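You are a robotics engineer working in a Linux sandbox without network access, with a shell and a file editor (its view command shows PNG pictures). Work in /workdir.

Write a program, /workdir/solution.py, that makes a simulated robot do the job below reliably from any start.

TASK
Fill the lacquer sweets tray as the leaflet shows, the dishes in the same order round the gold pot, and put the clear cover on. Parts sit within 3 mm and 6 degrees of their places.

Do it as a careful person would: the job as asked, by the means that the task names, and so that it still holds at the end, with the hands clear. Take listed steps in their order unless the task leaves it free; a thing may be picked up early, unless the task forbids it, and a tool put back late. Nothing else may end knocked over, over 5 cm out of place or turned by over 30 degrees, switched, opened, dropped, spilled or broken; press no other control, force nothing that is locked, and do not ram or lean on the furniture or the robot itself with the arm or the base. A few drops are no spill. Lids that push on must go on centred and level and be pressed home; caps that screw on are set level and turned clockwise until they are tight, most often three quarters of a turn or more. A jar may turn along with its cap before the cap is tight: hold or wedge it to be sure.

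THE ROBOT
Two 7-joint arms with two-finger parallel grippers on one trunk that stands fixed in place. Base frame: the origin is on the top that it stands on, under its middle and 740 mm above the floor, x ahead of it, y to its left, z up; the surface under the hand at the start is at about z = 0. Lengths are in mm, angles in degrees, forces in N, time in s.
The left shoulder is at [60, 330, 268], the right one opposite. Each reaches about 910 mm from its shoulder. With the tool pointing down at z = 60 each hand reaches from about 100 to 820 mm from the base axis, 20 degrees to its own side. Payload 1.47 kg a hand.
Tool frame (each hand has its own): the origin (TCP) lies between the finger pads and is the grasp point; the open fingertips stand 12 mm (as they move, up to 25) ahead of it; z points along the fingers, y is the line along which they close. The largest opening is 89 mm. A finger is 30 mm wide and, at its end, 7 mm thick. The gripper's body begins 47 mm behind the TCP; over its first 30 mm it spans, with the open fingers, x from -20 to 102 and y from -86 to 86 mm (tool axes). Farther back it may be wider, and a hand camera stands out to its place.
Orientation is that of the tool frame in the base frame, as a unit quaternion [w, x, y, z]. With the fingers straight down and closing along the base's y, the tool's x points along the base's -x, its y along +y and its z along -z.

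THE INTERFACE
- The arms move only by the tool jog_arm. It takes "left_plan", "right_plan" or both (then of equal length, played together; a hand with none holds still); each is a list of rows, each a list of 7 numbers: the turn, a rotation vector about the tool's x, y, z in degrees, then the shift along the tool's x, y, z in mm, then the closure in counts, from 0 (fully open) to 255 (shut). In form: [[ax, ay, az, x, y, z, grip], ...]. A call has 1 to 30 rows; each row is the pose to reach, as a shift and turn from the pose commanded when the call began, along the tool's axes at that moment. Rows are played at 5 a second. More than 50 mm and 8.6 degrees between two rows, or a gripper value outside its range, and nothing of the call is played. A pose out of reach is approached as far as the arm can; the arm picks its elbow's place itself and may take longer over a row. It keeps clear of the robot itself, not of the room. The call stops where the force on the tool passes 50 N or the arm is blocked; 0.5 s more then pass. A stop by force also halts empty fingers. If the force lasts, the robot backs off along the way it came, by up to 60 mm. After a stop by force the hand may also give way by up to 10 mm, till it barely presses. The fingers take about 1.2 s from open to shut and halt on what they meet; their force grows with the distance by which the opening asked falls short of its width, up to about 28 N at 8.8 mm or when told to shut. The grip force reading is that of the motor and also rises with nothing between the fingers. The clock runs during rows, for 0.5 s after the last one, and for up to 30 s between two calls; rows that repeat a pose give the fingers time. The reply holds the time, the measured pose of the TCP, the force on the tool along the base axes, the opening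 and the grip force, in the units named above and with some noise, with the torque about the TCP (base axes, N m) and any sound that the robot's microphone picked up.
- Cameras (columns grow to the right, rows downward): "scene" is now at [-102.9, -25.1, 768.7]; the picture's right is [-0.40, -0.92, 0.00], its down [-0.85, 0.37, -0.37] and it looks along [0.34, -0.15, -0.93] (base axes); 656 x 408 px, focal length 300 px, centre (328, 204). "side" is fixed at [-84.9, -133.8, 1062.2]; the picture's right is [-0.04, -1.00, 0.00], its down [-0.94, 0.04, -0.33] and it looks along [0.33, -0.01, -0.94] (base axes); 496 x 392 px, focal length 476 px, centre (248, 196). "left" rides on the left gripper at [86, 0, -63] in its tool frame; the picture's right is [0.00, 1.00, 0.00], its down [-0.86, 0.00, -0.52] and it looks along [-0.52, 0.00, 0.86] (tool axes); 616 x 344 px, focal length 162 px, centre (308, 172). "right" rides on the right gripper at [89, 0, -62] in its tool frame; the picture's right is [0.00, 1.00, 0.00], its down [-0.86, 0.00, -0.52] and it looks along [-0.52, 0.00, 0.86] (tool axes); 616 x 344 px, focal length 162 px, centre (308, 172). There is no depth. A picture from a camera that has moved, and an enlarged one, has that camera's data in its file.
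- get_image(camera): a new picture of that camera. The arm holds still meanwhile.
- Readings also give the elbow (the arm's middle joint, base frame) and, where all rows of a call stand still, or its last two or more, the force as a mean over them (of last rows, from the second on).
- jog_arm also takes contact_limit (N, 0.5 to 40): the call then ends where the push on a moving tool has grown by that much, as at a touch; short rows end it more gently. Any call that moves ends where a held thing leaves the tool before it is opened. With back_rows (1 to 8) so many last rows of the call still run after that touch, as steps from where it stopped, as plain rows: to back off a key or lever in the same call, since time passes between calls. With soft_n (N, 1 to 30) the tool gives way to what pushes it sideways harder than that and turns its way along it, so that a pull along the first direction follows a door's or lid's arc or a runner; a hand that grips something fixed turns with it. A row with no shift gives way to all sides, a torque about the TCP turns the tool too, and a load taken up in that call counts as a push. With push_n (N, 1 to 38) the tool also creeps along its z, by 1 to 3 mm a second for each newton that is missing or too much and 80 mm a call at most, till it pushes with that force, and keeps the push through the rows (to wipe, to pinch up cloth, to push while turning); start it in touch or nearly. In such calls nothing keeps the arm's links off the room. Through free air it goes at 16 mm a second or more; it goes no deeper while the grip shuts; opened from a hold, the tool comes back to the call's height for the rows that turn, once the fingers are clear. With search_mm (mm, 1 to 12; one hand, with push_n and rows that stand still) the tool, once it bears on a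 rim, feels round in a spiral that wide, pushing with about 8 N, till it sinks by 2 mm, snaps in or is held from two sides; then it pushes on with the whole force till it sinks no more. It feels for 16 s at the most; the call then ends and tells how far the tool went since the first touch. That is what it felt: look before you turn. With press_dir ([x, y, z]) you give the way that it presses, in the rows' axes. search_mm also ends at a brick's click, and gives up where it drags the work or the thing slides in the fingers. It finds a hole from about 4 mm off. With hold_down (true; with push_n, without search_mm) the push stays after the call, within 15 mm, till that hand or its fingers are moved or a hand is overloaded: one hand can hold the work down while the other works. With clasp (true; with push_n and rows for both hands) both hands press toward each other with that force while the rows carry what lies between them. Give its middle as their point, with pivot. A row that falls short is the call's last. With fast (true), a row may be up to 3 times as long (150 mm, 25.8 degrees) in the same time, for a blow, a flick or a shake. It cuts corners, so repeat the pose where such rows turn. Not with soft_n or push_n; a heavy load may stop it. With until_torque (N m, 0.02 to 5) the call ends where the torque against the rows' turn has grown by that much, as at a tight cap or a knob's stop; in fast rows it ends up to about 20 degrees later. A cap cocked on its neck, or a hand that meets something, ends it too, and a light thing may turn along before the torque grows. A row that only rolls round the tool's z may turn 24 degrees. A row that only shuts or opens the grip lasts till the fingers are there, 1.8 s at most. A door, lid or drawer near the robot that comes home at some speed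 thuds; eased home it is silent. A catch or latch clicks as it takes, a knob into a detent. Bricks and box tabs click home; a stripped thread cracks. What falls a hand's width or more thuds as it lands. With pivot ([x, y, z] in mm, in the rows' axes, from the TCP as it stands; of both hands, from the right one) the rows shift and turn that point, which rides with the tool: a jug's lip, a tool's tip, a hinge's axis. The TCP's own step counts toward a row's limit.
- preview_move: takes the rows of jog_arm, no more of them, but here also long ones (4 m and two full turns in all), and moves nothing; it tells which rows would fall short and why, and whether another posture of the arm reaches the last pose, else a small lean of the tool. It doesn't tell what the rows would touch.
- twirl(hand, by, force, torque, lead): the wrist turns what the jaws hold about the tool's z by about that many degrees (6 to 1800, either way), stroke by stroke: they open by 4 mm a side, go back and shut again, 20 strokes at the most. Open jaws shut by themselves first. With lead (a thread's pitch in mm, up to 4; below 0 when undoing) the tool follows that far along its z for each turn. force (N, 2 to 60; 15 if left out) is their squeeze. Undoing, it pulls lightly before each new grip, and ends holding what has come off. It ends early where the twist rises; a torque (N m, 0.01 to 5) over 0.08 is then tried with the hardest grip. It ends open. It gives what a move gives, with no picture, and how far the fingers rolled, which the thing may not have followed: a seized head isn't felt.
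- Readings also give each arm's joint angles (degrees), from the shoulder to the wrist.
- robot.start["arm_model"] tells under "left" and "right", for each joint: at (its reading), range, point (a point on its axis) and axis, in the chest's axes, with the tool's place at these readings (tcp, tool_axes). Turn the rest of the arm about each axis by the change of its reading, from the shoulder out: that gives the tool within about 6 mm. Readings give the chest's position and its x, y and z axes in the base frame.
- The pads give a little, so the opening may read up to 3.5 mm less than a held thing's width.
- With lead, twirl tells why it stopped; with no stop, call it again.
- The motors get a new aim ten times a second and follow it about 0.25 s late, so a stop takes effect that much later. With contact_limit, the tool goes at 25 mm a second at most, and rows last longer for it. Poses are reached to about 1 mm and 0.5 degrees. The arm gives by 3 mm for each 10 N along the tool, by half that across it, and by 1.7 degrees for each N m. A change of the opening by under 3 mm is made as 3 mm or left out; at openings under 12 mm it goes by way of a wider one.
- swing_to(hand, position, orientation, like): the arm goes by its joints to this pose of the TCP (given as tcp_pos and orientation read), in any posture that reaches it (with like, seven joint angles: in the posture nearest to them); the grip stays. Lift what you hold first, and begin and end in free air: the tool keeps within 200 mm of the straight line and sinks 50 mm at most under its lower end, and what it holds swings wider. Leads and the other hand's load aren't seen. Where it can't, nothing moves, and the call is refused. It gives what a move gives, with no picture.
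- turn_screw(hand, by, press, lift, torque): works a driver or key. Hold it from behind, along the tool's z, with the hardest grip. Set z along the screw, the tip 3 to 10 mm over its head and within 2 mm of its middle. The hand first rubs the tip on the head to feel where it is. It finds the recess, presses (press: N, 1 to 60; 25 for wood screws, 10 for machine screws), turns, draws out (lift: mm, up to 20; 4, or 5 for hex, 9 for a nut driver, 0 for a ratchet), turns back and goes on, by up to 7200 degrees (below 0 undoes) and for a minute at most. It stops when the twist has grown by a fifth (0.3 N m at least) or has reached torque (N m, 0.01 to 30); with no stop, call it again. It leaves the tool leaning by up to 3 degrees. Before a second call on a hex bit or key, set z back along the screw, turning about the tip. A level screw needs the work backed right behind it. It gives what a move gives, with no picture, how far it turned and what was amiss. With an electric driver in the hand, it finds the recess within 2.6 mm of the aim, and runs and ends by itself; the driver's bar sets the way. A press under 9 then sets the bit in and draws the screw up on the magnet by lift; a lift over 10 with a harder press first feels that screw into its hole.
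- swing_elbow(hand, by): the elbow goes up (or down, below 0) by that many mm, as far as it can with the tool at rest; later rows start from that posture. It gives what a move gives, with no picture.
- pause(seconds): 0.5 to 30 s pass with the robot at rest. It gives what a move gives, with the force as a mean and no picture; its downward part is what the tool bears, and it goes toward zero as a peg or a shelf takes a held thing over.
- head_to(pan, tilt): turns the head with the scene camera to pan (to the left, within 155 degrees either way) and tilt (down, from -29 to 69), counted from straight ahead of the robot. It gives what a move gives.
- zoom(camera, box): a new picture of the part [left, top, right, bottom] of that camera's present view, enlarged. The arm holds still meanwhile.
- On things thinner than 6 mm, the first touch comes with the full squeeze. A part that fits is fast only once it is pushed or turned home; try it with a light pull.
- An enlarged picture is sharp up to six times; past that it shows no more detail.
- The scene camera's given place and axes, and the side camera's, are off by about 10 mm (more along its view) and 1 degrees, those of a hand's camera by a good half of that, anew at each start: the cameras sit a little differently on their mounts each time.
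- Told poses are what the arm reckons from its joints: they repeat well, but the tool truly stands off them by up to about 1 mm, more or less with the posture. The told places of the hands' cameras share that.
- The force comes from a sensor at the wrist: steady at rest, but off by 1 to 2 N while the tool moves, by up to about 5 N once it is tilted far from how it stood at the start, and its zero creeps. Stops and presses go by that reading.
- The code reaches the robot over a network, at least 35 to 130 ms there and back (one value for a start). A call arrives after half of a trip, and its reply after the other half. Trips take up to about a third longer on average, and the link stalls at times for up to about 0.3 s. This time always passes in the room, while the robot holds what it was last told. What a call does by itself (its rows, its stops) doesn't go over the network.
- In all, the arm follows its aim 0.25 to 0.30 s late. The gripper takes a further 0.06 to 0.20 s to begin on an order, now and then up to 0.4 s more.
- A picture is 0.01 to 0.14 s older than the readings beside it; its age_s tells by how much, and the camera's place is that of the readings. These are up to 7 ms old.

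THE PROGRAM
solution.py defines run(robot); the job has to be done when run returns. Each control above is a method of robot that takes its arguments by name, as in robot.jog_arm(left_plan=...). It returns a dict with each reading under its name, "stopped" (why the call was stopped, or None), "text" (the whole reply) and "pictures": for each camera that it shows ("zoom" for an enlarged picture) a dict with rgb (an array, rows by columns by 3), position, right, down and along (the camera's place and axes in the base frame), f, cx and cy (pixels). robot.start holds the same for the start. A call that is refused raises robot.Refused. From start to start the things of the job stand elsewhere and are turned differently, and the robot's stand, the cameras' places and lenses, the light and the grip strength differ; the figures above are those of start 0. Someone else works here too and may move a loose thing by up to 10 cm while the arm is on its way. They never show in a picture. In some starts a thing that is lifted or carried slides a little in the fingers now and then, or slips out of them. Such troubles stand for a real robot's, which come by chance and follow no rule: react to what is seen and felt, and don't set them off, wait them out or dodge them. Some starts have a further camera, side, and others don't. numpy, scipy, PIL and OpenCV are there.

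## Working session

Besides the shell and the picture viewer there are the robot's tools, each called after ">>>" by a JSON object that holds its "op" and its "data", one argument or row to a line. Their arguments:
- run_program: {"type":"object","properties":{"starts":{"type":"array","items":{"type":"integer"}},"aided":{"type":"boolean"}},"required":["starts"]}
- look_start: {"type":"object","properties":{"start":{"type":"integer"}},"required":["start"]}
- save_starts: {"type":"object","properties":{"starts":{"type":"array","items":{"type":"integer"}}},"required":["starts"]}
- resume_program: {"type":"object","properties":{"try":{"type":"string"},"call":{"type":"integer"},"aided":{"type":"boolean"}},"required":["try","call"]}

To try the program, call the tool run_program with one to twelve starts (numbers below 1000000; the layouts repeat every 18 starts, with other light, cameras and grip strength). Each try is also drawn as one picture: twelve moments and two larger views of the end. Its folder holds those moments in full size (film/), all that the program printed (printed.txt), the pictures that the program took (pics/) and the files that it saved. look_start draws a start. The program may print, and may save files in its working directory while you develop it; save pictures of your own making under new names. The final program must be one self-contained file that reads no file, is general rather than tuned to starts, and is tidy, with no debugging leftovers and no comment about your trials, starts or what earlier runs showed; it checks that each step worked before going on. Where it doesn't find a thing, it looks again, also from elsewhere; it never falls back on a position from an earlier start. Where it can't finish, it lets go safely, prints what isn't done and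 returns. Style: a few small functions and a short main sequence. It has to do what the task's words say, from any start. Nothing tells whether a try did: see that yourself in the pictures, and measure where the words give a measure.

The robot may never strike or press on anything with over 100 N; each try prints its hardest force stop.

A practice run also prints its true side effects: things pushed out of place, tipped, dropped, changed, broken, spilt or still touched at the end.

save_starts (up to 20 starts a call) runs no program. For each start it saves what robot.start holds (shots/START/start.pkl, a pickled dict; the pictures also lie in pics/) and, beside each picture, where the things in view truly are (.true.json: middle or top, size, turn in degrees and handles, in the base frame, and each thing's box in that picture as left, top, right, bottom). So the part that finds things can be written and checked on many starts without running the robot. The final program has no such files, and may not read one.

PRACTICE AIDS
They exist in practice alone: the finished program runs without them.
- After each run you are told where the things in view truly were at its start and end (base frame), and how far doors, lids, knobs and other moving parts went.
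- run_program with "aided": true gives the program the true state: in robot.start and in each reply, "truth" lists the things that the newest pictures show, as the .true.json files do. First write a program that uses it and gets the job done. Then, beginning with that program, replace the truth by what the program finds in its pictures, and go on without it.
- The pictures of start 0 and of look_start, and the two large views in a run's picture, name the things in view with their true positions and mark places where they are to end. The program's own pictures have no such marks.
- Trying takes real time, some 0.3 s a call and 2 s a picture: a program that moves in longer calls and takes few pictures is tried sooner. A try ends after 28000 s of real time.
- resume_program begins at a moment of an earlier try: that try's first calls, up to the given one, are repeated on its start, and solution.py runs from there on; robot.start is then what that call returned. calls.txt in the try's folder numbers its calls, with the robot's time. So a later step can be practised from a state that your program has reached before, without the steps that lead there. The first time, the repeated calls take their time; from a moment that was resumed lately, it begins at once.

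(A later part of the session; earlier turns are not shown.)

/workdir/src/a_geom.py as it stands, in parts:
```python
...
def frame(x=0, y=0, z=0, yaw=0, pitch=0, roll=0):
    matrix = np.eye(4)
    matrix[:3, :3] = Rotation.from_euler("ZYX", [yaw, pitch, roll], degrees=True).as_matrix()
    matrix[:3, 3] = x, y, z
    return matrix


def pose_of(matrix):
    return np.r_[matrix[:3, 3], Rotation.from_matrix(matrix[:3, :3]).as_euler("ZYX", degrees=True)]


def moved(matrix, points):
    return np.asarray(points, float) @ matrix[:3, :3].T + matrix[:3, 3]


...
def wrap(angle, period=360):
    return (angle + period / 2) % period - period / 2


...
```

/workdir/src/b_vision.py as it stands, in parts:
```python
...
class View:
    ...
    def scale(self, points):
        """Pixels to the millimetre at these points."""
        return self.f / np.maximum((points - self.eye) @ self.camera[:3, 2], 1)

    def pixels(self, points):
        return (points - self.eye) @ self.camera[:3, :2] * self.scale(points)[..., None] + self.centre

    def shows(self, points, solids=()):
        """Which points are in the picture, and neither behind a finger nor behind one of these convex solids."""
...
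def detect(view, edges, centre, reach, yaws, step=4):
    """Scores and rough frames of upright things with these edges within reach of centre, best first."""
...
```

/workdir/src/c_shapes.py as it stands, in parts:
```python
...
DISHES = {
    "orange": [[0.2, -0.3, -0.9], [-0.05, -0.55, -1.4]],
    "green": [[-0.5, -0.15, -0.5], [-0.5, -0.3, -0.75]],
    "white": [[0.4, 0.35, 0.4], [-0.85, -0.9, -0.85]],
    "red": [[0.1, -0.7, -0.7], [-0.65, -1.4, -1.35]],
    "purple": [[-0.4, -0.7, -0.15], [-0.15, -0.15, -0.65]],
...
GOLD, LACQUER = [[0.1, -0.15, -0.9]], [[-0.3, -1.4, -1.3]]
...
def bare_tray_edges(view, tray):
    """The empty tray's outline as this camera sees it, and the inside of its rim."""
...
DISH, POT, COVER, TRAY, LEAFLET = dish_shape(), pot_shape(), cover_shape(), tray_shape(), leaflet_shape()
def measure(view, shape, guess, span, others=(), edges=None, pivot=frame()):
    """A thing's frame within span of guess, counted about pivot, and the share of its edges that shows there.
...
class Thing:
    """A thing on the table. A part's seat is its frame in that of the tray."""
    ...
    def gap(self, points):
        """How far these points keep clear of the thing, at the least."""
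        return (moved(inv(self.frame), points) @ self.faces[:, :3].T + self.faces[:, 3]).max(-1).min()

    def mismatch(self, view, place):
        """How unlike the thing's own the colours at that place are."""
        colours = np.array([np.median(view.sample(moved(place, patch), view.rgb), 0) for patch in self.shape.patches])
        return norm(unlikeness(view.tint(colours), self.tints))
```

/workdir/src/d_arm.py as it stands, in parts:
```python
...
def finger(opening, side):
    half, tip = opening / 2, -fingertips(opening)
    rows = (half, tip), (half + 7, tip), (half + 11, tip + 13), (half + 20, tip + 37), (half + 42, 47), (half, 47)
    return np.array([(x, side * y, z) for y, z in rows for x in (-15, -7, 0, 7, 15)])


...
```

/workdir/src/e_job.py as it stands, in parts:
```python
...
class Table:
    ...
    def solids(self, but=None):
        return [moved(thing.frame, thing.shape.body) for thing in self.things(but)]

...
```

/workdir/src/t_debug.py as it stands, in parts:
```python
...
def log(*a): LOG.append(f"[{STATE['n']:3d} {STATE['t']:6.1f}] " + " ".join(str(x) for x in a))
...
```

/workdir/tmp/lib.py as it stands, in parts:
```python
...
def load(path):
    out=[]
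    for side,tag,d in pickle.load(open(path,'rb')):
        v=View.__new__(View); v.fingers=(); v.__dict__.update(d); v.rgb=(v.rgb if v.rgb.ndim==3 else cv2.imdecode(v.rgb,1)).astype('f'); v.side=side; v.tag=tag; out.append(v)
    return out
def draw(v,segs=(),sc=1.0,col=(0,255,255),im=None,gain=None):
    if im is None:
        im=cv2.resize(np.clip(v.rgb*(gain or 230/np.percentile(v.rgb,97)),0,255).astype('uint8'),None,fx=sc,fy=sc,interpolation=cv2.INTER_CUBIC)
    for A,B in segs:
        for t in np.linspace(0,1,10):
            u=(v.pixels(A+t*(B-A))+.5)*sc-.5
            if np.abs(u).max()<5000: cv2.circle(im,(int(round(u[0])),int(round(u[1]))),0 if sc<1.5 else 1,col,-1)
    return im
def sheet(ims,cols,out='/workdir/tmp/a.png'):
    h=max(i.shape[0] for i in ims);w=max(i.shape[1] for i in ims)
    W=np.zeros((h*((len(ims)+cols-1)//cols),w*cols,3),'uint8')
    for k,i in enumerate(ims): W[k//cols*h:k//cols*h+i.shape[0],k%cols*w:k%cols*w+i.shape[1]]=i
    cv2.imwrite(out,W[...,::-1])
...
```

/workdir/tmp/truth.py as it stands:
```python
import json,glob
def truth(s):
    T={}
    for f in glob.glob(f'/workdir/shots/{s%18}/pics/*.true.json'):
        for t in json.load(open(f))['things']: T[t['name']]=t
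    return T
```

```bash
cd /workdir/tmp; cat > ev1.py <<'E'
from lib import *
import re
class T(Table):
    def __init__(s,v):
        s.tray,s.leaflet=Thing('tray',TRAY,LACQUER),Thing('leaflet',LEAFLET); s.tray.frame=v.tray
        s.parts=[Thing(f"{c} dish",DISH,t,frame(yaw=-45*k)@frame(72,0,6)) for k,(c,t) in enumerate(DISHES.items())]+[Thing("pot",POT,GOLD,frame(z=6)),Thing("cover",COVER,GOLD,frame(z=16))]
        for p,(n,f,seat,sd) in zip(s.parts,v.parts):
            if sd: p.frame,p.seated=f,True
        s.part=[p for p in s.parts if not p.seated][0]
for s in (1,3,4,5,6):
    V=load(f'/workdir/runs/012_start{s}/log.pkl'); out=[]; seats=[]; trays=[]
    for k,v in enumerate(V):
        if v.tag not in('pick','line_up','check_seat'): continue
        t=T(v); p=t.part; W={id(DISH):54,id(POT):21,id(COVER):24}[id(p.shape)]
        if v.tag=='pick':
            f=[q[1] for q in v.parts if q[0]==p.name][0]; hold=inv(f)@v.hand; h0=hold
            if abs(wrap(pose_of(hold)[3],90))>10 and p.shape is DISH: W=70
            out.append(f'\n {p.name[:6]:6}')
        v.fingers=[moved(v.hand,finger(W+2+(12 if v.tag=='check_seat' else 0),sd)) for sd in(1,-1)]
        if v.tag=='check_seat':
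            p.frame=None
            st=t.tray.frame@p.seat
            a=measure(v,p.shape,st,(1.5,1.5,0,2,0,0),t.solids(p),p.shape.crown)
            bad=[measure(v,p.shape,st@frame(*d),(1.5,1.5,0,2,0,0),t.solids(p),p.shape.crown)[1] for d in((0,0,-8),(5,0,0),(0,6,0),(0,0,-5,0,10,0))]
            seats.append(f'{a[1]:.2f}/{norm((inv(st)@a[0])[:3,3]):.1f}({max(bad):.2f})'); continue
        place,share=measure(v,p.shape,v.hand@inv(hold),(7,1.5,7,2,8,.7),t.solids(p),pivot=hold)
        hold=inv(place)@v.hand; d=pose_of(inv(h0)@hold); p.frame=place
        out.append(f'{share:.2f}[{d[0]:.1f} {d[2]:.1f} {d[4]:.0f}]')
        if v.tag=='line_up':
            dishes=[moved(q.seat,DISH.edges) for q in t.parts if q.seated and q.shape is DISH]
            trays.append(measure(v,TRAY,v.tray,(6,6,0,4,0,0),t.solids(t.tray),np.concatenate([bare_tray_edges(v,v.tray),*dishes]))[1])
    print(s,*out); print(' seats',*seats); print(' tray share',round(min(trays),2),round(np.median(trays),2))
E
time python3 ev1.py
```

```text
1 
 orange 1.00[0.4 0.5 -1] 1.00[0.3 0.3 -1] 0.97[0.2 0.3 -1] 0.97[0.3 0.3 -1] 1.00[0.0 0.1 -1] 0.97[0.3 0.4 -1] 1.00[0.2 0.3 -1] 
 orange 1.00[0.3 0.3 -1] 0.93[0.0 0.2 -1] 0.88[-0.1 0.3 -1] 
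 green  1.00[0.4 0.9 -1] 0.90[0.1 0.6 -0] 0.90[0.3 0.7 -1] 
 white  0.97[0.7 0.2 -0] 0.88[0.3 0.1 -0] 0.90[0.4 -0.1 -0] 
 red di 1.00[1.1 1.5 -1] 0.95[0.9 1.7 -1] 0.90[0.0 1.0 -1] 
 purple 0.97[-0.4 0.3 -1] 0.95[-0.0 -0.0 -1] 1.00[-0.4 -0.1 -1] 
 yellow 1.00[0.8 -0.1 -1] 0.90[1.0 -0.4 -0] 0.93[0.4 -1.1 -0] 
 pink d 1.00[-0.0 -0.1 -1] 0.95[0.2 -0.8 -1] 0.95[0.1 -0.1 -1] 
 blue d 1.00[-0.0 -0.1 -1] 0.90[-0.0 -0.1 -1] 0.93[-0.0 -0.7 -1] 
 pot    0.92[-0.7 -1.2 1] 0.81[-4.2 -8.6 -6] 0.85[-3.9 -7.2 -6] 0.83[-4.1 -7.7 -6] 0.83[-4.2 -7.9 -6] 0.85[-2.9 -5.1 -5] 0.75[-4.0 -7.5 -5] 
 pot    0.89[-0.7 0.4 -1] 0.80[-0.5 -0.2 -1] 0.78[-1.0 -0.4 -1] 
 cover  1.00[-1.6 -0.7 -0] 1.00[-1.6 -0.5 -0] 1.00[-1.5 -0.5 -0]
 seats 1.00/0.7(0.94) 1.00/0.5(0.87) 1.00/1.3(0.94) 0.94/1.1(0.91) 0.97/1.4(1.00) 0.97/0.2(0.94) 1.00/1.3(0.94) 1.00/0.6(0.87) 0.79/0.7(0.54) 0.92/0.6(0.71)
 tray share 0.74 0.85
3 
 orange 1.00[0.9 0.7 -0] 0.90[1.1 0.6 -0] 0.97[1.1 0.7 -0] 
 green  0.95[1.0 0.3 -0] 0.93[1.2 0.6 -0] 0.95[1.1 0.6 -0] 
 white  0.97[0.6 0.7 -1] 0.93[0.6 0.6 -0] 0.85[0.7 1.1 -0] 
 red di 0.97[0.9 0.9 -0] 0.95[1.2 0.3 -0] 0.95[0.8 0.9 0] 
 purple 1.00[0.9 0.8 -1] 
 purple 1.00[0.5 1.1 -1] 0.95[0.4 0.1 0] 0.90[-0.0 1.3 -1] 
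 yellow 1.00[0.7 1.0 -0] 0.93[0.5 0.6 -0] 0.93[1.2 2.2 -0] 
 pink d 1.00[0.5 1.1 -1] 0.97[0.6 0.8 -0] 0.95[0.9 0.5 -0] 
 blue d 0.97[0.6 0.6 -0] 0.93[0.3 0.9 -1] 0.93[0.3 0.6 -1] 
 pot    0.84[-1.5 -0.4 -2] 0.89[-2.7 -2.6 -3] 0.84[-2.9 -2.6 -5] 0.86[-3.3 -3.2 -5] 0.89[-4.2 -4.8 -6] 0.91[-4.2 -3.9 -6] 
 cover  0.97[-0.2 -0.2 -0] 0.97[-0.1 -0.6 -0] 1.00[-0.1 -0.2 -0]
 seats 1.00/1.0(0.80) 0.97/1.0(0.90) 1.00/0.9(0.90) 1.00/1.1(0.81) 0.97/1.0(0.84) 1.00/0.8(0.90) 1.00/1.4(0.81) 0.97/1.2(0.84) 0.83/0.5(0.58) 0.92/0.9(0.71)
 tray share 0.78 0.87
4 
 orange 1.00[0.5 0.8 -1] 0.90[0.9 1.0 -0] 0.90[0.9 0.9 -0] 
 green  1.00[0.6 0.8 -1] 0.88[1.0 0.9 -1] 0.90[1.3 1.1 -1] 
 white  0.98[0.7 0.3 0] 
 white  0.97[0.6 0.3 -0] 0.90[1.3 1.2 3] 0.80[1.0 0.9 3] 0.93[1.1 0.8 3] 
 red di 1.00[0.6 1.0 -0] 0.88[-0.0 0.3 -0] 0.90[0.6 1.4 -0] 
 purple 1.00[1.1 0.5 0] 0.90[1.8 0.8 -0] 0.90[1.0 1.0 -0]
 seats 1.00/0.7(0.80) 0.91/1.1(0.91) 1.00/1.0(0.94) 0.94/1.6(0.84) 1.00/0.9(0.87)
 tray share 0.77 0.87
5 
 orange 1.00[0.3 0.4 -0] 0.93[0.5 0.5 -0] 0.90[0.5 0.9 -0] 
 green  1.00[0.7 0.7 -0] 0.93[0.2 0.6 -0] 0.88[0.5 1.0 -0] 
 white  1.00[0.1 0.1 -0] 0.88[0.6 0.4 0] 0.90[0.6 0.0 1]
 seats 1.00/1.4(0.94) 1.00/1.2(0.84) 0.88/0.8(0.91)
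 tray share 0.81 0.83
6 
 orange 0.97[0.6 0.3 -0] 0.90[0.8 0.0 1] 0.88[0.9 0.0 1] 0.88[1.0 0.4 0] 0.85[1.0 0.3 0] 
 orange 1.00[-0.0 0.6 -1] 0.95[0.7 0.8 -1] 0.90[-0.2 0.7 -0] 
 green  1.00[0.8 0.8 -1] 0.93[1.4 1.0 -1] 1.00[1.3 2.1 -1] 
 white  1.00[0.5 0.6 -1] 0.90[0.4 0.2 -1] 0.90[0.4 0.5 -1] 
 red di 1.00[-0.3 0.7 -1] 
 red di 0.97[0.5 0.8 -1] 0.95[0.8 0.8 -1] 0.93[0.8 1.3 -1] 
 purple 1.00[0.3 0.7 -1] 0.90[0.5 0.7 -1] 0.90[0.1 1.0 -1]
 seats 1.00/0.9(0.80) 1.00/1.7(0.90) 0.97/1.1(0.97) 0.97/1.4(0.91) 1.00/1.2(0.87)
 tray share 0.78 0.84
real	0m13.673s
user	0m24.914s
sys	0m0.864s
```

```bash
cd /workdir/tmp; cat > ev2.py <<'E'
from lib import *
from collections import defaultdict
parts=[Thing(f"{c} dish",DISH,t) for c,t in DISHES.items()]+[Thing("pot",POT,GOLD),Thing("cover",COVER,GOLD)]
R=defaultdict(list)
for s in (1,2,3,4,5,6):
    V=load(f'/workdir/runs/012_start{s}/log.pkl'); TT=truth(s)
    first=min(k for k,v in enumerate(V) if v.tag=='approach')
    for k,v in enumerate(V):
        if v.tag!='search': continue
        if k>first and k%3: continue
        v.fingers=[moved(v.hand,finger(90,sd)) for sd in(1,-1)]
        c=moved(v.hand,[-90,0,0])[:2]; tray=Thing('t',TRAY); tray.frame=v.tray
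        for name,shape in ('dish',DISH),('pot',POT),('cover',COVER):
            for score,rough in detect(v,shape.sketch,c,270,range(0,shape.period,9))[:16]:
                if score<shape.least-.05 or tray.gap(rough[:3,3])<10 or (rough[0,3]>v.tray[0,3]+200 and abs(rough[1,3]-v.tray[1,3])<260): continue
                place,share=measure(v,shape,rough,(4,4,0,7,0,0))
                p=min((p for p in parts if p.shape is shape),key=lambda p:p.mismatch(v,place)); mm=p.mismatch(v,place)
                key=p.name.split()[0]
                good=any(key in n and ('dish' in n)==(name=='dish') and norm(np.array(t['middle'][:2])-place[:2,3])<8 for n,t in TT.items())
                if good or (mm<.9 and share>.4): R[name,good].append((round(share,2),round(score,2),round(mm,2),s,k,key,*place[:2,3].round().astype(int)))
for (name,good),L in sorted(R.items()):
    L=sorted(L,reverse=not good); print(name,good,len(L),L[:9], 'worst colour',sorted(x[2] for x in L)[-3:] if good else '')
E
time python3 ev2.py
```

```text
Traceback (most recent call last):
  File "/workdir/tmp/ev2.py", line 19, in <module>
    good=any(key in n and ('dish' in n)==(name=='dish') and norm(np.array(t['middle'][:2])-place[:2,3])<8 for n,t in TT.items())
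  File "/workdir/tmp/ev2.py", line 19, in <genexpr>
    good=any(key in n and ('dish' in n)==(name=='dish') and norm(np.array(t['middle'][:2])-place[:2,3])<8 for n,t in TT.items())
                                                                          ~^^^^^^^^^^
KeyError: 'middle'

real	0m1.197s
user	0m1.330s
sys	0m0.100s
```

```bash
cd /workdir/tmp; sed -i "s/good=any(key in n and/good=any('middle' in t and key in n and/" ev2.py; cat > ev3.py <<'E'
from lib import *
ims=[]
for s,k0,ks in (1,63,(63,65)),(3,57,(59,61)):
    V=load(f'/workdir/runs/012_start{s}/log.pkl')
    f=[q[1] for q in V[k0].parts if q[0]=='pot'][0]; hold=inv(measure(V[k0-1],POT,f,(4,4,0,4,0,0))[0])@V[k0].hand
    for k in ks:
        v=V[k]; v.fingers=[moved(v.hand,finger(23,sd)) for sd in(1,-1)]
        g=v.hand@inv(hold); E=POT.edges[v.shows(moved(g,POT.edges),[moved(g,POT.body)]).all(1)]
        c=v.pixels(moved(g,[0,0,25])); r=60*v.scale(moved(g,[0,0,25])); sc=300/r
        im=draw(v,moved(g,E),sc=sc); x,y=(c*sc).astype(int); ims.append(im[max(0,y-200):y+200,max(0,x-300):x+300])
sheet(ims,2)
E
python3 ev3.py; time python3 ev2.py
```

```text
cover False 6 [(0.86, 0.45, 0.31, 1, 12, 'cover', 358, -559), (0.67, 0.46, 0.06, 3, 12, 'cover', 273, -440), (0.57, 0.37, 0.18, 4, 12, 'cover', 437, -435), (0.55, 0.35, 0.15, 2, 54, 'cover', 312, -593), (0.53, 0.41, 0.07, 5, 12, 'cover', 335, -439), (0.47, 0.41, 0.12, 6, 12, 'cover', 174, -555)] worst colour 
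dish False 175 [(1.0, 0.72, 0.06, 3, 10, 'green', 401, 205), (1.0, 0.71, 0.08, 6, 10, 'green', 408, 60), (1.0, 0.5, 0.07, 3, 10, 'white', 441, 363), (0.98, 0.67, 0.05, 4, 10, 'purple', 361, 274), (0.96, 0.85, 0.09, 4, 57, 'yellow', 307, 366), (0.96, 0.72, 0.18, 1, 10, 'purple', 336, 6), (0.95, 0.84, 0.19, 4, 10, 'yellow', 308, 365), (0.94, 0.75, 0.19, 1, 21, 'purple', 336, 6), (0.93, 0.88, 0.15, 1, 10, 'red', 332, 133)] worst colour 
pot False 9 [(0.89, 0.58, 0.12, 1, 11, 'pot', 550, 50), (0.73, 0.52, 0.09, 5, 11, 'pot', 511, 415), (0.72, 0.53, 0.13, 6, 11, 'pot', 437, 176), (0.72, 0.46, 0.16, 4, 11, 'pot', 612, 360), (0.69, 0.57, 0.07, 2, 45, 'pot', 534, 193), (0.68, 0.6, 0.06, 2, 51, 'pot', 535, 193), (0.68, 0.55, 0.09, 2, 48, 'pot', 535, 193), (0.68, 0.53, 0.1, 3, 11, 'pot', 517, 212), (0.68, 0.52, 0.1, 2, 11, 'pot', 535, 193)] worst colour 
real	0m54.148s
user	1m16.487s
sys	0m0.697s
```

View /workdir/tmp/a.png

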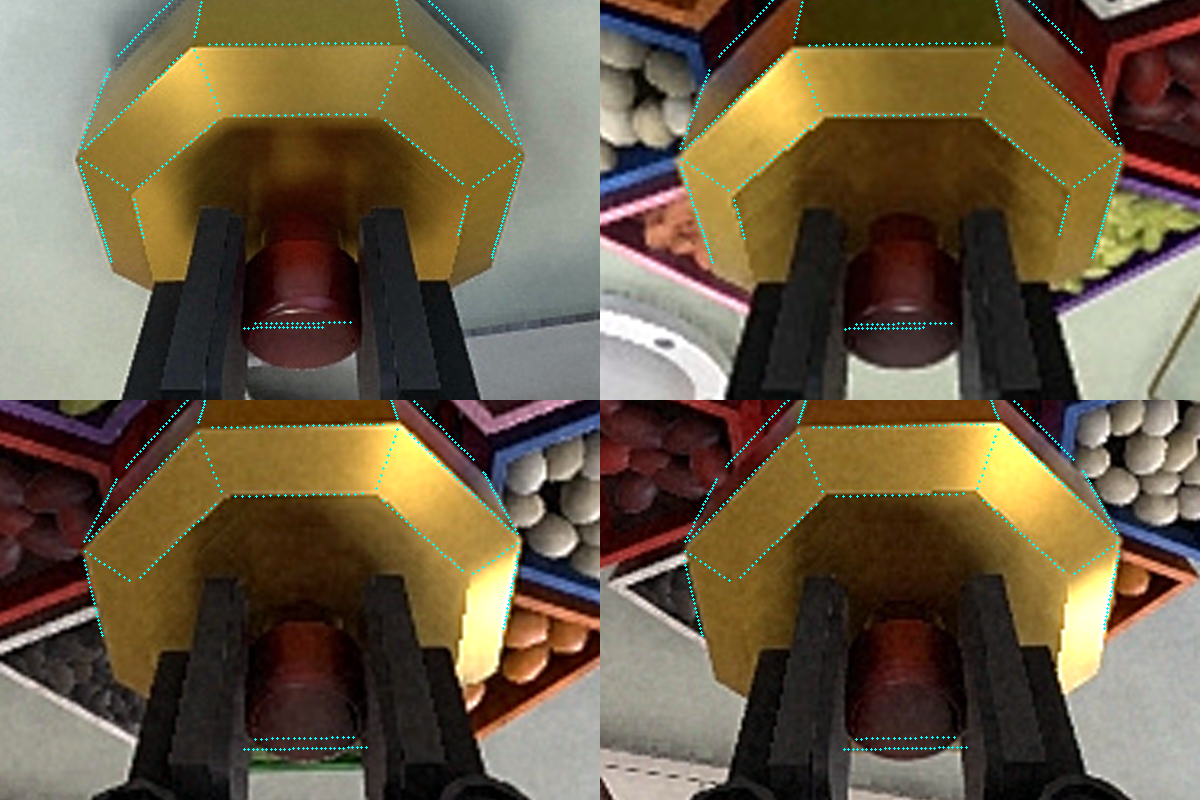

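```bash
cd /workdir && wc -l src/* && cat build.sh && cat src/a_geom.py src/b_vision.py
```

```text
   85 src/a_geom.py
  147 src/b_vision.py
  134 src/c_shapes.py
  146 src/d_arm.py
  475 src/e_job.py
   41 src/t_collect.py
   68 src/t_debug.py
 1096 total
cd /workdir/src && cat a_geom.py b_vision.py c_shapes.py d_arm.py e_job.py $1 > ../solution.py && python3 -c "import sys; sys.path.insert(0,'/workdir'); sys.dont_write_bytecode=True; import solution" && wc -l ../solution.py
"""Fill the lacquer sweets tray as its leaflet shows, and put the clear cover on.

Lengths are in mm and angles in degrees. A pose is [x, y, z, yaw, pitch, roll], a frame
its 4x4 matrix. A thing's frame lies in the middle of its foot. A hand's frame lies at
the TCP, with x toward the hand's camera, y along the jaws' travel and z up the wrist.
"""
from collections import Counter, namedtuple
from contextlib import suppress
from itertools import product

import cv2
import numpy as np
from numpy.linalg import inv, norm
from scipy.ndimage import gaussian_filter1d, maximum_filter, maximum_filter1d
from scipy.optimize import least_squares
from scipy.spatial import ConvexHull
from scipy.spatial.transform import Rotation


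class Trouble(Exception):
    """A step did not work."""


# ---------------------------------------------------------------- geometry

def frame(x=0, y=0, z=0, yaw=0, pitch=0, roll=0):
    matrix = np.eye(4)
    matrix[:3, :3] = Rotation.from_euler("ZYX", [yaw, pitch, roll], degrees=True).as_matrix()
    matrix[:3, 3] = x, y, z
    return matrix


def pose_of(matrix):
    return np.r_[matrix[:3, 3], Rotation.from_matrix(matrix[:3, :3]).as_euler("ZYX", degrees=True)]


def moved(matrix, points):
    return np.asarray(points, float) @ matrix[:3, :3].T + matrix[:3, 3]


def near(first, second, shift, turn):
    change = inv(first) @ second
    return norm(change[:3, 3]) < shift and Rotation.from_matrix(change[:3, :3]).magnitude() < np.radians(turn)


def tilt(matrix):
    return np.degrees(np.arccos(min(1, matrix[2, 2])))


def wrap(angle, period=360):
    return (angle + period / 2) % period - period / 2


def heading(angle):
    return np.stack([np.cos(np.radians(angle)), np.sin(np.radians(angle))], -1)


def octagon(apothem, z):
    return np.c_[heading(45 * np.arange(8) - 22.5) * apothem / np.cos(np.pi / 8), np.full(8, z)]


def trapezoid(inset, z):
    """A dish's outline, its long side toward +x."""
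    x = np.array([1, 1, -1, -1]) * (27 - inset)
    half = 38 - (27 - x) * np.tan(np.pi / 8) - inset / np.cos(np.pi / 8)
    return np.c_[x, half * [-1, 1, 1, -1], np.full(4, z)]


def sides(*polygons):
    return np.concatenate([np.stack([corners, np.roll(corners, -1, 0)], 1) for corners in polygons])


def wireframe(*polygons):
    """The sides of polygons that stand above one another, and the lines between their corners."""
    return np.concatenate([sides(*polygons), *[np.stack(pair, 1) for pair in zip(polygons, polygons[1:])]])


def cut(lines, length):
    """Cut lines into edges of about that length, leaving out their ends."""
    edges = []
    for start, end in lines:
        count = max(1, round(norm(end - start) / length))
        cuts = start + np.linspace(0.08, 0.92, count + 1)[:, None] * (end - start)
        edges += zip(cuts[:-1], cuts[1:])
    return np.array(edges)


# ---------------------------------------------------------------- vision

class View:
    """A hand camera's picture; mount is the pose by which the camera sits off its told frame."""

    def __init__(self, picture, mount, fingers=()):
        self.rgb, self.fingers = picture["rgb"].astype(np.float32), fingers
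        self.f, self.centre = picture["f"], np.array([picture["cx"], picture["cy"]]) - 0.5
        self.size = np.array(self.rgb.shape[1::-1])
        self.told = np.eye(4)
        self.told[:3] = np.stack([picture[key] for key in ("right", "down", "along", "position")], 1)
        self.set_mount(mount)

    def set_mount(self, mount):
        self.camera = self.told @ frame(*mount)
        self.eye = self.camera[:3, 3]

    def scale(self, points):
        """Pixels to the millimetre at these points."""
        return self.f / np.maximum((points - self.eye) @ self.camera[:3, 2], 1)

    def pixels(self, points):
        return (points - self.eye) @ self.camera[:3, :2] * self.scale(points)[..., None] + self.centre

    def shows(self, points, solids=()):
        """Which points are in the picture, and neither behind a finger nor behind one of these convex solids."""
        pixels = self.pixels(points)
        shown = ((pixels > 2) & (pixels < self.size - 3)).all(-1)
        for corners in (*self.fingers, *solids):
            faces = ConvexHull(corners).equations
            slope = (self.eye - points) @ faces[:, :3].T
            crossing = -(points @ faces[:, :3].T + faces[:, 3]) / slope
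            shown &= np.where(slope > 0, crossing, 1).min(-1) - np.where(slope < 0, crossing, 0).max(-1) < 0.005
        return shown

    def sample(self, points, image):
        return lookup(image, self.pixels(points)[None])[0]

    def tint(self, rgb):
        """The logarithm of a colour, against that of the picture at large."""
        return np.log((rgb + 8) / (np.median(self.rgb[::4, ::4], (0, 1)) + 8))


def unlikeness(tints, others):
    """How far tints differ, where brightness counts little."""
    errors = np.subtract(tints, others)
    return norm(errors - 0.7 * errors.mean(-1, keepdims=True), axis=-1)


def lookup(image, pixels):
    return cv2.remap(image, pixels.astype(np.float32), None, cv2.INTER_LINEAR, borderMode=cv2.BORDER_REPLICATE)


def edge_directions(view, blur):
    """Each pixel's edge direction, as cosine and sine of twice its angle, times its clearness."""
    image = cv2.GaussianBlur(np.log(view.rgb + 20), (0, 0), 0.9)
    gx, gy = (cv2.Sobel(image, cv2.CV_32F, *order, scale=1 / 8) for order in ((1, 0), (0, 1)))
    xx, yy, xy = (gx * gx).sum(2), (gy * gy).sum(2), (gx * gy).sum(2)
    field = cv2.GaussianBlur(np.dstack([yy - xx, -2 * xy]) / (xx + yy + 0.003)[..., None], (0, 0), blur)
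    field[[0, -1]] = field[:, [0, -1]] = 0
    return field


def agreement(view, field, starts, ends):
    """How well the picture's edge directions follow these edges."""
    first, last = view.pixels(starts), view.pixels(ends)
    dx, dy = np.moveaxis(last - first, -1, 0)
    found = lookup(field, (first + last) / 2)
    return (found[..., 0] * (dx * dx - dy * dy) + found[..., 1] * 2 * dx * dy) / (dx * dx + dy * dy + 1e-6)


def detect(view, edges, centre, reach, yaws, step=4):
    """Scores and rough frames of upright things with these edges within reach of centre, best first."""
    field = edge_directions(view, 0.6 * step * view.scale(np.r_[centre, 0]).clip(0.5, 5))
    offsets = np.arange(-reach, reach + 1, step)
    grid = np.dstack(np.meshgrid(offsets + centre[0], offsets + centre[1], 0))
    scores = np.array([sum(agreement(view, field, grid + start, grid + end) for start, end in moved(frame(yaw=yaw), edges))
                       for yaw in yaws])
    best, turn = scores.max(0) / len(edges), scores.argmax(0)
    peaks = map(tuple, np.argwhere((best == maximum_filter(best, 2 * (30 // step) + 1)) & (best > 0.05)))
    return [(best[at], frame(*grid[at], yaws[turn[at]])) for at in sorted(peaks, key=lambda at: -best[at])]


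def hunt(views, shape, tint, centre, reach):
    """Rough frames, best first, in which a thing of that tint may lie near centre, whichever way up."""
    return []


def edge_peaks(view, edges, reach, step=0.125):
    """The contrast across each edge, at its peaks and zero between, by offset in mm."""
    points = view.pixels(np.linspace(edges[:, 0], edges[:, 1], 9))
    tangent, scale = points[-1] - points[0], view.scale(edges.mean(1))[:, None]
    normal = tangent[:, ::-1] * [-1, 1] / norm(tangent, axis=1, keepdims=True)
    offsets = np.arange(-reach, reach + step, step)
    across = (normal * scale)[:, None] * offsets[:, None]
    profile = np.mean([lookup(view.rgb, row[:, None] + across) for row in points], 0)
    blur = max(0.25, 0.7 / np.median(scale)) / step
    slope = norm(gaussian_filter1d(profile, blur, axis=1, order=1), axis=2) * blur
    contrast = slope / (gaussian_filter1d(profile.mean(2), 3 * blur, axis=1) + 25)
    peaks = (slope == maximum_filter1d(slope, 5, axis=1)) & (contrast > 0.015)
    return offsets, peaks * contrast / (contrast + 0.08), normal / scale


def best_shift(offsets, peaks, slopes, span):
    """The change of pose within span that lays the most edges on peaks."""
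    random, rows = np.random.default_rng(0), np.arange(len(peaks))
    shifts = random.uniform(-1, 1, (12000, 6)) * span
    step = offsets[1] - offsets[0]
    for width in (0.9, 0.6, 0.4, 0.3):
        soft = gaussian_filter1d(peaks, width / step, axis=1)
        index = np.rint((shifts @ slopes.T - offsets[0]) / step).astype(int).clip(0, len(offsets) - 1)
        best = shifts[np.argsort(-soft[rows, index].sum(1))[:150]]
        jitter = random.normal(size=(3000, 6)) * width / (np.abs(slopes).max(0) + 1e-3)
        shifts = np.r_[best, (np.repeat(best, 20, 0) + jitter).clip(-span, span)]
    return best[0]


Match = namedtuple("Match", "frame share points pixels normals")


def match(view, edges, guess, span):
    """Lay a thing's edges on the picture, within span (a pose in the thing's axes) of guess.

    Gives its frame, the share of its edges that was found, and for these their middles,
    the pixels where they show and the directions across them.
    """
    edges, span = edges[view.shows(moved(guess, edges)).all(1)], np.array(span, float)
    if len(edges) < 12:
        return Match(guess, 0, *[None] * 3)
    points = edges.mean(1)
    for width in (1, 0.25):
        base = view.pixels(moved(guess, points))
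        motion = np.stack([view.pixels(moved(guess @ frame(*unit), points)) - base for unit in np.eye(6)], -1)
        reach = 2 + (norm(motion, axis=1) @ span * width / view.scale(moved(guess, points))).max()
        offsets, peaks, normals = edge_peaks(view, moved(guess, edges), min(reach, 30))
        slopes = np.einsum("np,npk->nk", normals, motion)
        shift = best_shift(offsets, peaks, slopes, span * width)
        for _ in range(4):
            weights = peaks * np.exp(-2 * (offsets - (slopes @ shift)[:, None]) ** 2)
            found, weight = offsets[weights.argmax(1)], weights.max(1)
            stiffness = slopes.T * weight @ slopes + np.diag(0.05 / (span + 1e-4) ** 2)
            shift = shift + np.linalg.solve(stiffness, slopes.T * weight @ (found - slopes @ shift))
        guess = guess @ frame(*shift)
    good, pixels = weight > 0.12, base + normals * (found / (normals ** 2).sum(1))[:, None]
    return Match(guess, good.mean(), points[good], pixels[good], (normals / norm(normals, axis=1)[:, None])[good])
```

```bash
cd /workdir && cat src/c_shapes.py src/d_arm.py
```

```text
# ---------------------------------------------------------------- the things

FLOOR, LEDGE, RIM, SLOT_RADIUS = 6, 16, 26, 72

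# The leaflet's dishes, clockwise from above, with the tints of their rims and fillings.
DISHES = {
    "orange": [[0.2, -0.3, -0.9], [-0.05, -0.55, -1.4]],
    "green": [[-0.5, -0.15, -0.5], [-0.5, -0.3, -0.75]],
    "white": [[0.4, 0.35, 0.4], [-0.85, -0.9, -0.85]],
    "red": [[0.1, -0.7, -0.7], [-0.65, -1.4, -1.35]],
    "purple": [[-0.4, -0.7, -0.15], [-0.15, -0.15, -0.65]],
    "yellow": [[0.3, 0.15, -0.55], [-0.35, -0.7, -1.1]],
    "pink": [[0.3, -0.1, 0.1], [-0.1, -0.6, -0.75]],
    "blue": [[-0.6, -0.35, 0.1], [0.15, 0.05, 0.0]],
}
GOLD, LACQUER = [[0.1, -0.15, -0.9]], [[-0.3, -1.4, -1.3]]

Grasp = namedtuple("Grasp", "frame width opening cost")

# A shape is found by its sketch, if that scores at least as given, and measured by its edges; seated, it is
# checked by its crown. Its patches show its tints. Its corners enclose it, its body hides what is behind it.
# It looks alike after a turn of period.
Shape = namedtuple("Shape", "corners body period sketch least edges crown patches grasps", defaults=[()] * 4)


def fingertips(opening):
    """How far the fingertips stand ahead of the TCP."""
    return np.interp(opening, [20, 37, 54, 70, 89], [24.7, 24, 22.4, 19, 12.6])


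def grasp_at(tips, width, cost=0, spare=12):
    return Grasp(tips @ frame(z=fingertips(width)), width, width + spare, cost)


def from_above(x, y, z, yaws, **jaws):
    """Grasps with the fingertips at that point, with the hand upright and leaning."""
    return [grasp_at(frame(x, y, z + 15 * np.sin(np.radians(abs(lean))), yaw, lean), **jaws)
            for yaw, lean in product(yaws, (0, 12, 20, -20))]


def dish_grasps():
    """Across the parallel sides or a corner, and for a fallen dish from below or across rim and foot."""
    grasps = from_above(0, 0, 23, (90, -90), width=54)
    grasps += [grasp._replace(frame=frame(z=36, roll=180) @ grasp.frame) for grasp in grasps]
    for side in 1, -1:
        grasps += from_above(13.5, -5.6 * side, 20, (22.5 * side, 22.5 * side + 180), width=70.2, cost=250)
    for yaw, flip in product(np.arange(0, 360, 22.5), (90, -90)):
        tips = heading(yaw) * ((trapezoid(0, 0)[:, :2] @ heading(yaw)).max() - 20)
        grasps.append(grasp_at(frame(*tips, 18, yaw, 90) @ frame(yaw=flip), width=36, cost=50, spare=18))
    return grasps


def bare_tray_edges(view, tray):
    """The empty tray's outline as this camera sees it, and the inside of its rim."""
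    eye, lines = moved(inv(tray), view.eye), [*sides(octagon(100.4, RIM))]
    for side in range(8):
        out = heading(45 * side) @ eye[:2]
        outermost = max([(109, 0), (109, LEDGE), (102.4, RIM)], key=lambda step: (step[0] - out) / (eye[2] - step[1]))
        lines.append(sides(octagon(*outermost))[side])
    return cut(lines, 14)


def dish_shape():
    rings = trapezoid(0, 0), trapezoid(0, 36)
    edges = cut(np.r_[wireframe(*rings), sides(trapezoid(3.2, 36))], 14)
    patches = cut(sides(trapezoid(1.6, 36)), 4)[:, 0], cut(sides(trapezoid(9, 30), trapezoid(14, 30)), 2)[:, 0]
    return Shape(np.vstack(rings), np.vstack(rings), 360, cut(sides(trapezoid(1.6, 36)), 20), 0.45,
                 edges, edges, patches, dish_grasps())


def pot_shape():
    rings = octagon(39.7, 0), octagon(40, 28.5), octagon(30, 33.7)
    edges = cut(wireframe(*rings), 12)
    return Shape(np.vstack([*rings, octagon(10, 55)]), np.vstack(rings), 45, cut(sides(*rings[1:]), 30), 0.4,
                 edges, edges, [np.r_[octagon(24, 33.7), octagon(35, 31)]],
                 from_above(0, 0, 37, range(0, 360, 45), width=20, spare=25))


def cover_shape():
    knob = octagon(12, 51), octagon(12, 72)
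    return Shape(np.vstack([octagon(108, 0), octagon(108, 50), octagon(12, 74)]), np.vstack(knob), 45,
                 cut(sides(octagon(108.3, 3), octagon(11.5, 73)), 45), 0.25,
                 cut(sides(octagon(108.3, 1), octagon(108.3, 5.5), octagon(10.5, 74)), 25),
                 cut(np.r_[sides(octagon(10.5, 74)), wireframe(*knob)[8:]], 12), [octagon(5, 74)],
                 from_above(0, 0, 54, range(0, 360, 45), width=24, spare=25))


def tray_shape():
    corners = np.r_[octagon(109, 0), octagon(109, LEDGE), octagon(102.4, RIM)]
    sketch = cut(np.r_[sides(octagon(107, 20)), np.stack([octagon(44, 16), octagon(95, 16)], 1)], 50)
    return Shape(corners, corners, 45, sketch, 0.35, patches=[np.r_[octagon(60, FLOOR), octagon(80, FLOOR)]])


def leaflet_shape():
    """A leaning card, known by its border and its drawings of the tray; its frame is on its front foot."""
    corners = np.array([[x, y, z] for x, z in ((0, 0), (0, 8), (149, 266), (193, 0)) for y in (-212, 212)])
    drawings = [octagon(1, 0) * [high, wide, 0] + [up, left, 0] for up, left, high, wide in
                ((186, 136, 45, 50), (184, 1, 41, 46), (47, 136, 39, 43), (63, 1, 52, 57), (63, -134, 51, 51))]
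    border = np.array([[0, -211, 0], [297, -211, 0], [297, 211, 0], [0, 211, 0]])
    return Shape(corners, corners, 360, moved(frame(z=7, pitch=-60), cut(sides(border, *drawings), 70)), 0.3)


DISH, POT, COVER, TRAY, LEAFLET = dish_shape(), pot_shape(), cover_shape(), tray_shape(), leaflet_shape()


def measure(view, shape, guess, span, others=(), edges=None, pivot=frame()):
    """A thing's frame within span of guess, counted about pivot, and the share of its edges that shows there.

    Edges behind its own body or behind the other solids do not count.
    """
    edges = shape.edges if edges is None else edges
    edges = edges[view.shows(moved(guess, edges), [moved(guess, shape.body), *others]).all(1)]
    seen = match(view, moved(inv(pivot), edges), guess @ pivot, span)
    return seen.frame @ inv(pivot), seen.share


class Thing:
    """A thing on the table. A part's seat is its frame in that of the tray."""

    def __init__(self, name, shape, tints=(), seat=None):
        self.name, self.shape, self.tints, self.seat = name, shape, tints, seat
        self.faces = ConvexHull(shape.corners).equations
        self.frame, self.seated, self.failures = None, False, Counter()

    def gap(self, points):
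        """How far these points keep clear of the thing, at the least."""
        return (moved(inv(self.frame), points) @ self.faces[:, :3].T + self.faces[:, 3]).max(-1).min()

    def mismatch(self, view, place):
        """How unlike the thing's own the colours at that place are."""
        colours = np.array([np.median(view.sample(moved(place, patch), view.rgb), 0) for patch in self.shape.patches])
        return norm(unlikeness(view.tint(colours), self.tints))


# ---------------------------------------------------------------- the arms

FLIP = frame(roll=180)  # between the robot's tool frame and the hand's frame
OPEN = 88.7
LIFT = 85  # parts travel this far above the table
HIGH = 330  # a hand at this height clears everything
LANE = 280  # from this x on, a turning hand clears the arms' bases
TWIST = 165  # how far the wrist turns either way


def raised(pose, by=LIFT):
    return pose + [0, 0, by, 0, 0, 0]


def backed(pose, by):
    """The pose of a hand drawn back along its fingers."""
    return np.r_[moved(frame(*pose), [0, 0, by]), pose[3:]]


def finger(opening, side):
    half, tip = opening / 2, -fingertips(opening)
    rows = (half, tip), (half + 7, tip), (half + 11, tip + 13), (half + 20, tip + 37), (half + 42, 47), (half, 47)
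    return np.array([(x, side * y, z) for y, z in rows for x in (-15, -7, 0, 7, 15)])


def hand_points(opening):
    """Points on the outside of the fingers, the gripper, its camera and the wrist."""
    rows = (20, 112, 40, 47), (20, 112, 0, 47), (-45, 112, 40, 100), (-45, 45, 45, 200), (-60, 60, 60, 280)
    body = [(x, side * y, z) for *span, y, z in rows for x in np.linspace(*span, 5) for side in (1, -1)]
    return np.r_[finger(opening, 1), finger(opening, -1), body]


class Arm:
    """One arm with its gripper and camera. Its yaw counts on past a full turn, as the wrist does."""

    def __init__(self, robot, side):
        self.robot, self.side = robot, side
        self.sign = 1 if side == "left" else -1
        self.shoulder = np.array(robot.start["arm_model"][side]["point"][0][:2])
        self.opening, self.mount = OPEN, np.zeros(6)
        self.read(robot.start)
        self.whole = View(robot.start["pictures"][side], self.mount)
        self.lens = inv(self.frame) @ self.whole.told

    def read(self, reply):
        """Take in a reply's readings. Gives why its call was stopped, if it was."""
        w, *xyz = reply[self.side + "_orientation"]
        tool = frame(*reply[self.side + "_tcp_pos"])
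        tool[:3, :3] = Rotation.from_quat([*xyz, w]).as_matrix()
        self.frame = tool @ FLIP
        self.joints = reply[self.side + "_joint angles"]
        self.width = reply[self.side + "_grip_width"]
        self.pose = self.wound(self.frame, self.sign * self.joints[6])
        return reply.get("stopped")

    def bearing(self, pose):
        return np.degrees(np.arctan2(*(pose[:2] - self.shoulder)[::-1]))

    def twist(self):
        return self.pose[3] - self.bearing(self.pose)

    def wound(self, hand, twist=0):
        """A hand frame's pose, with the yaw that brings the wrist nearest to that twist."""
        pose = pose_of(hand)
        middle = self.bearing(pose) + twist
        pose[3] = middle + wrap(pose[3] - middle)
        return pose

    def strain(self, hand):
        """How awkward a hand frame is for the arm."""
        pose, wrist = self.wound(hand), moved(hand, [0, 0, 250])[:2]
        reach, twist = norm(wrist - self.shoulder), abs(pose[3] - self.bearing(pose))
        across = -self.sign * pose[1]
        if not 170 < reach < 710 or twist > TWIST or tilt(hand) > 62 or (across > 0 and pose[0] < 140):
            return np.inf
        crowding = max(0, min(across + 100, 280 - pose[0]), 2 * (240 - norm(wrist - self.shoulder * [1, -1])))
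        return max(0, reach - 630, 260 - reach) + max(0, twist - 130) + 3 * tilt(hand) + crowding

    def rows(self, poses):
        """The poses as a plan for the robot, with turns that count on past half a round."""
        grip = np.interp(-self.opening, [-OPEN, -53.9, -18.8, 0], [0, 100, 200, 255])
        rows, last = [], np.zeros(3)
        for pose in poses:
            step = inv(self.frame @ FLIP) @ frame(*pose) @ FLIP
            turn = Rotation.from_matrix(step[:3, :3]).as_rotvec(degrees=True)
            last = turn - 360 * turn / norm(turn) if norm(turn - last) > 180 else turn
            rows.append([*last, *step[:3, 3], grip])
        return {self.side + "_plan": rows}

    def path(self, waypoints, shift, turn, ease=1):
        """Poses on straight lines through the waypoints, at most shift and turn apart."""
        poses = []
        for start, end in zip([self.pose, *waypoints], waypoints):
            change = np.subtract(end, start)
            size = max(norm(change[:3]) / shift, np.abs(change[3:]).sum() / turn)
            count = int(np.ceil(size + ease - 1)) if size > 1 else 1
            pace = np.minimum(np.minimum(np.arange(count), np.arange(count)[::-1]) + 1, ease).cumsum()
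            poses += list(start + change * pace[:, None] / pace[-1])
        return poses

    def reaches(self, waypoints):
        try:
            return "fall short" not in self.robot.preview_move(**self.rows(self.path(waypoints, 200, 60)))["text"]
        except self.robot.Refused:
            return False

    def play(self, poses, **options):
        """Move through the poses. Gives why the arm stopped early, if it did."""
        for first in range(0, len(poses), 30):
            try:
                stopped = self.read(self.robot.jog_arm(**self.rows(poses[first:first + 30]), **options))
            except self.robot.Refused as refusal:
                stopped = str(refusal)
            if stopped:
                return stopped

    def go(self, *waypoints):
        stopped = self.play(self.path(waypoints, 40, 7.5, ease=3))
        if stopped or not near(self.frame, frame(*waypoints[-1]), 6, 4):
            raise Trouble(f"the {self.side} arm did not get to its goal: {stopped or 'out of reach'}")

    def feel_down(self, pose):
        """Move gently down to a pose, or till a touch. Gives the way that is left to go."""
        self.play(self.path([pose], 3, 3), contact_limit=4)
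        return norm(self.pose[:3] - pose[:3])

    def grip(self, opening):
        self.opening = opening
        self.play([self.pose] * 3)

    def raise_elbow(self):
        with suppress(self.robot.Refused):
            self.read(self.robot.swing_elbow(hand=self.side, by=150))

    def look(self, centre, radius, height=40):
        """An enlarged picture of a disc on the table and of what stands on it."""
        self.whole.told = self.frame @ self.lens
        self.whole.set_mount(self.mount)
        pixels = self.whole.pixels(np.r_[octagon(radius, 0), octagon(radius, height)] + [*centre, 0])
        low = pixels.min(0).clip(0, self.whole.size - 40)
        high = pixels.max(0).clip(low + 40, self.whole.size)
        reply = self.robot.zoom(camera=self.side, box=[round(value) for value in (*low, *high)])
        fingers = [moved(self.frame, finger(self.width + 2, side)) for side in (1, -1)]
        return View(reply["pictures"]["zoom"], self.mount, fingers)
```

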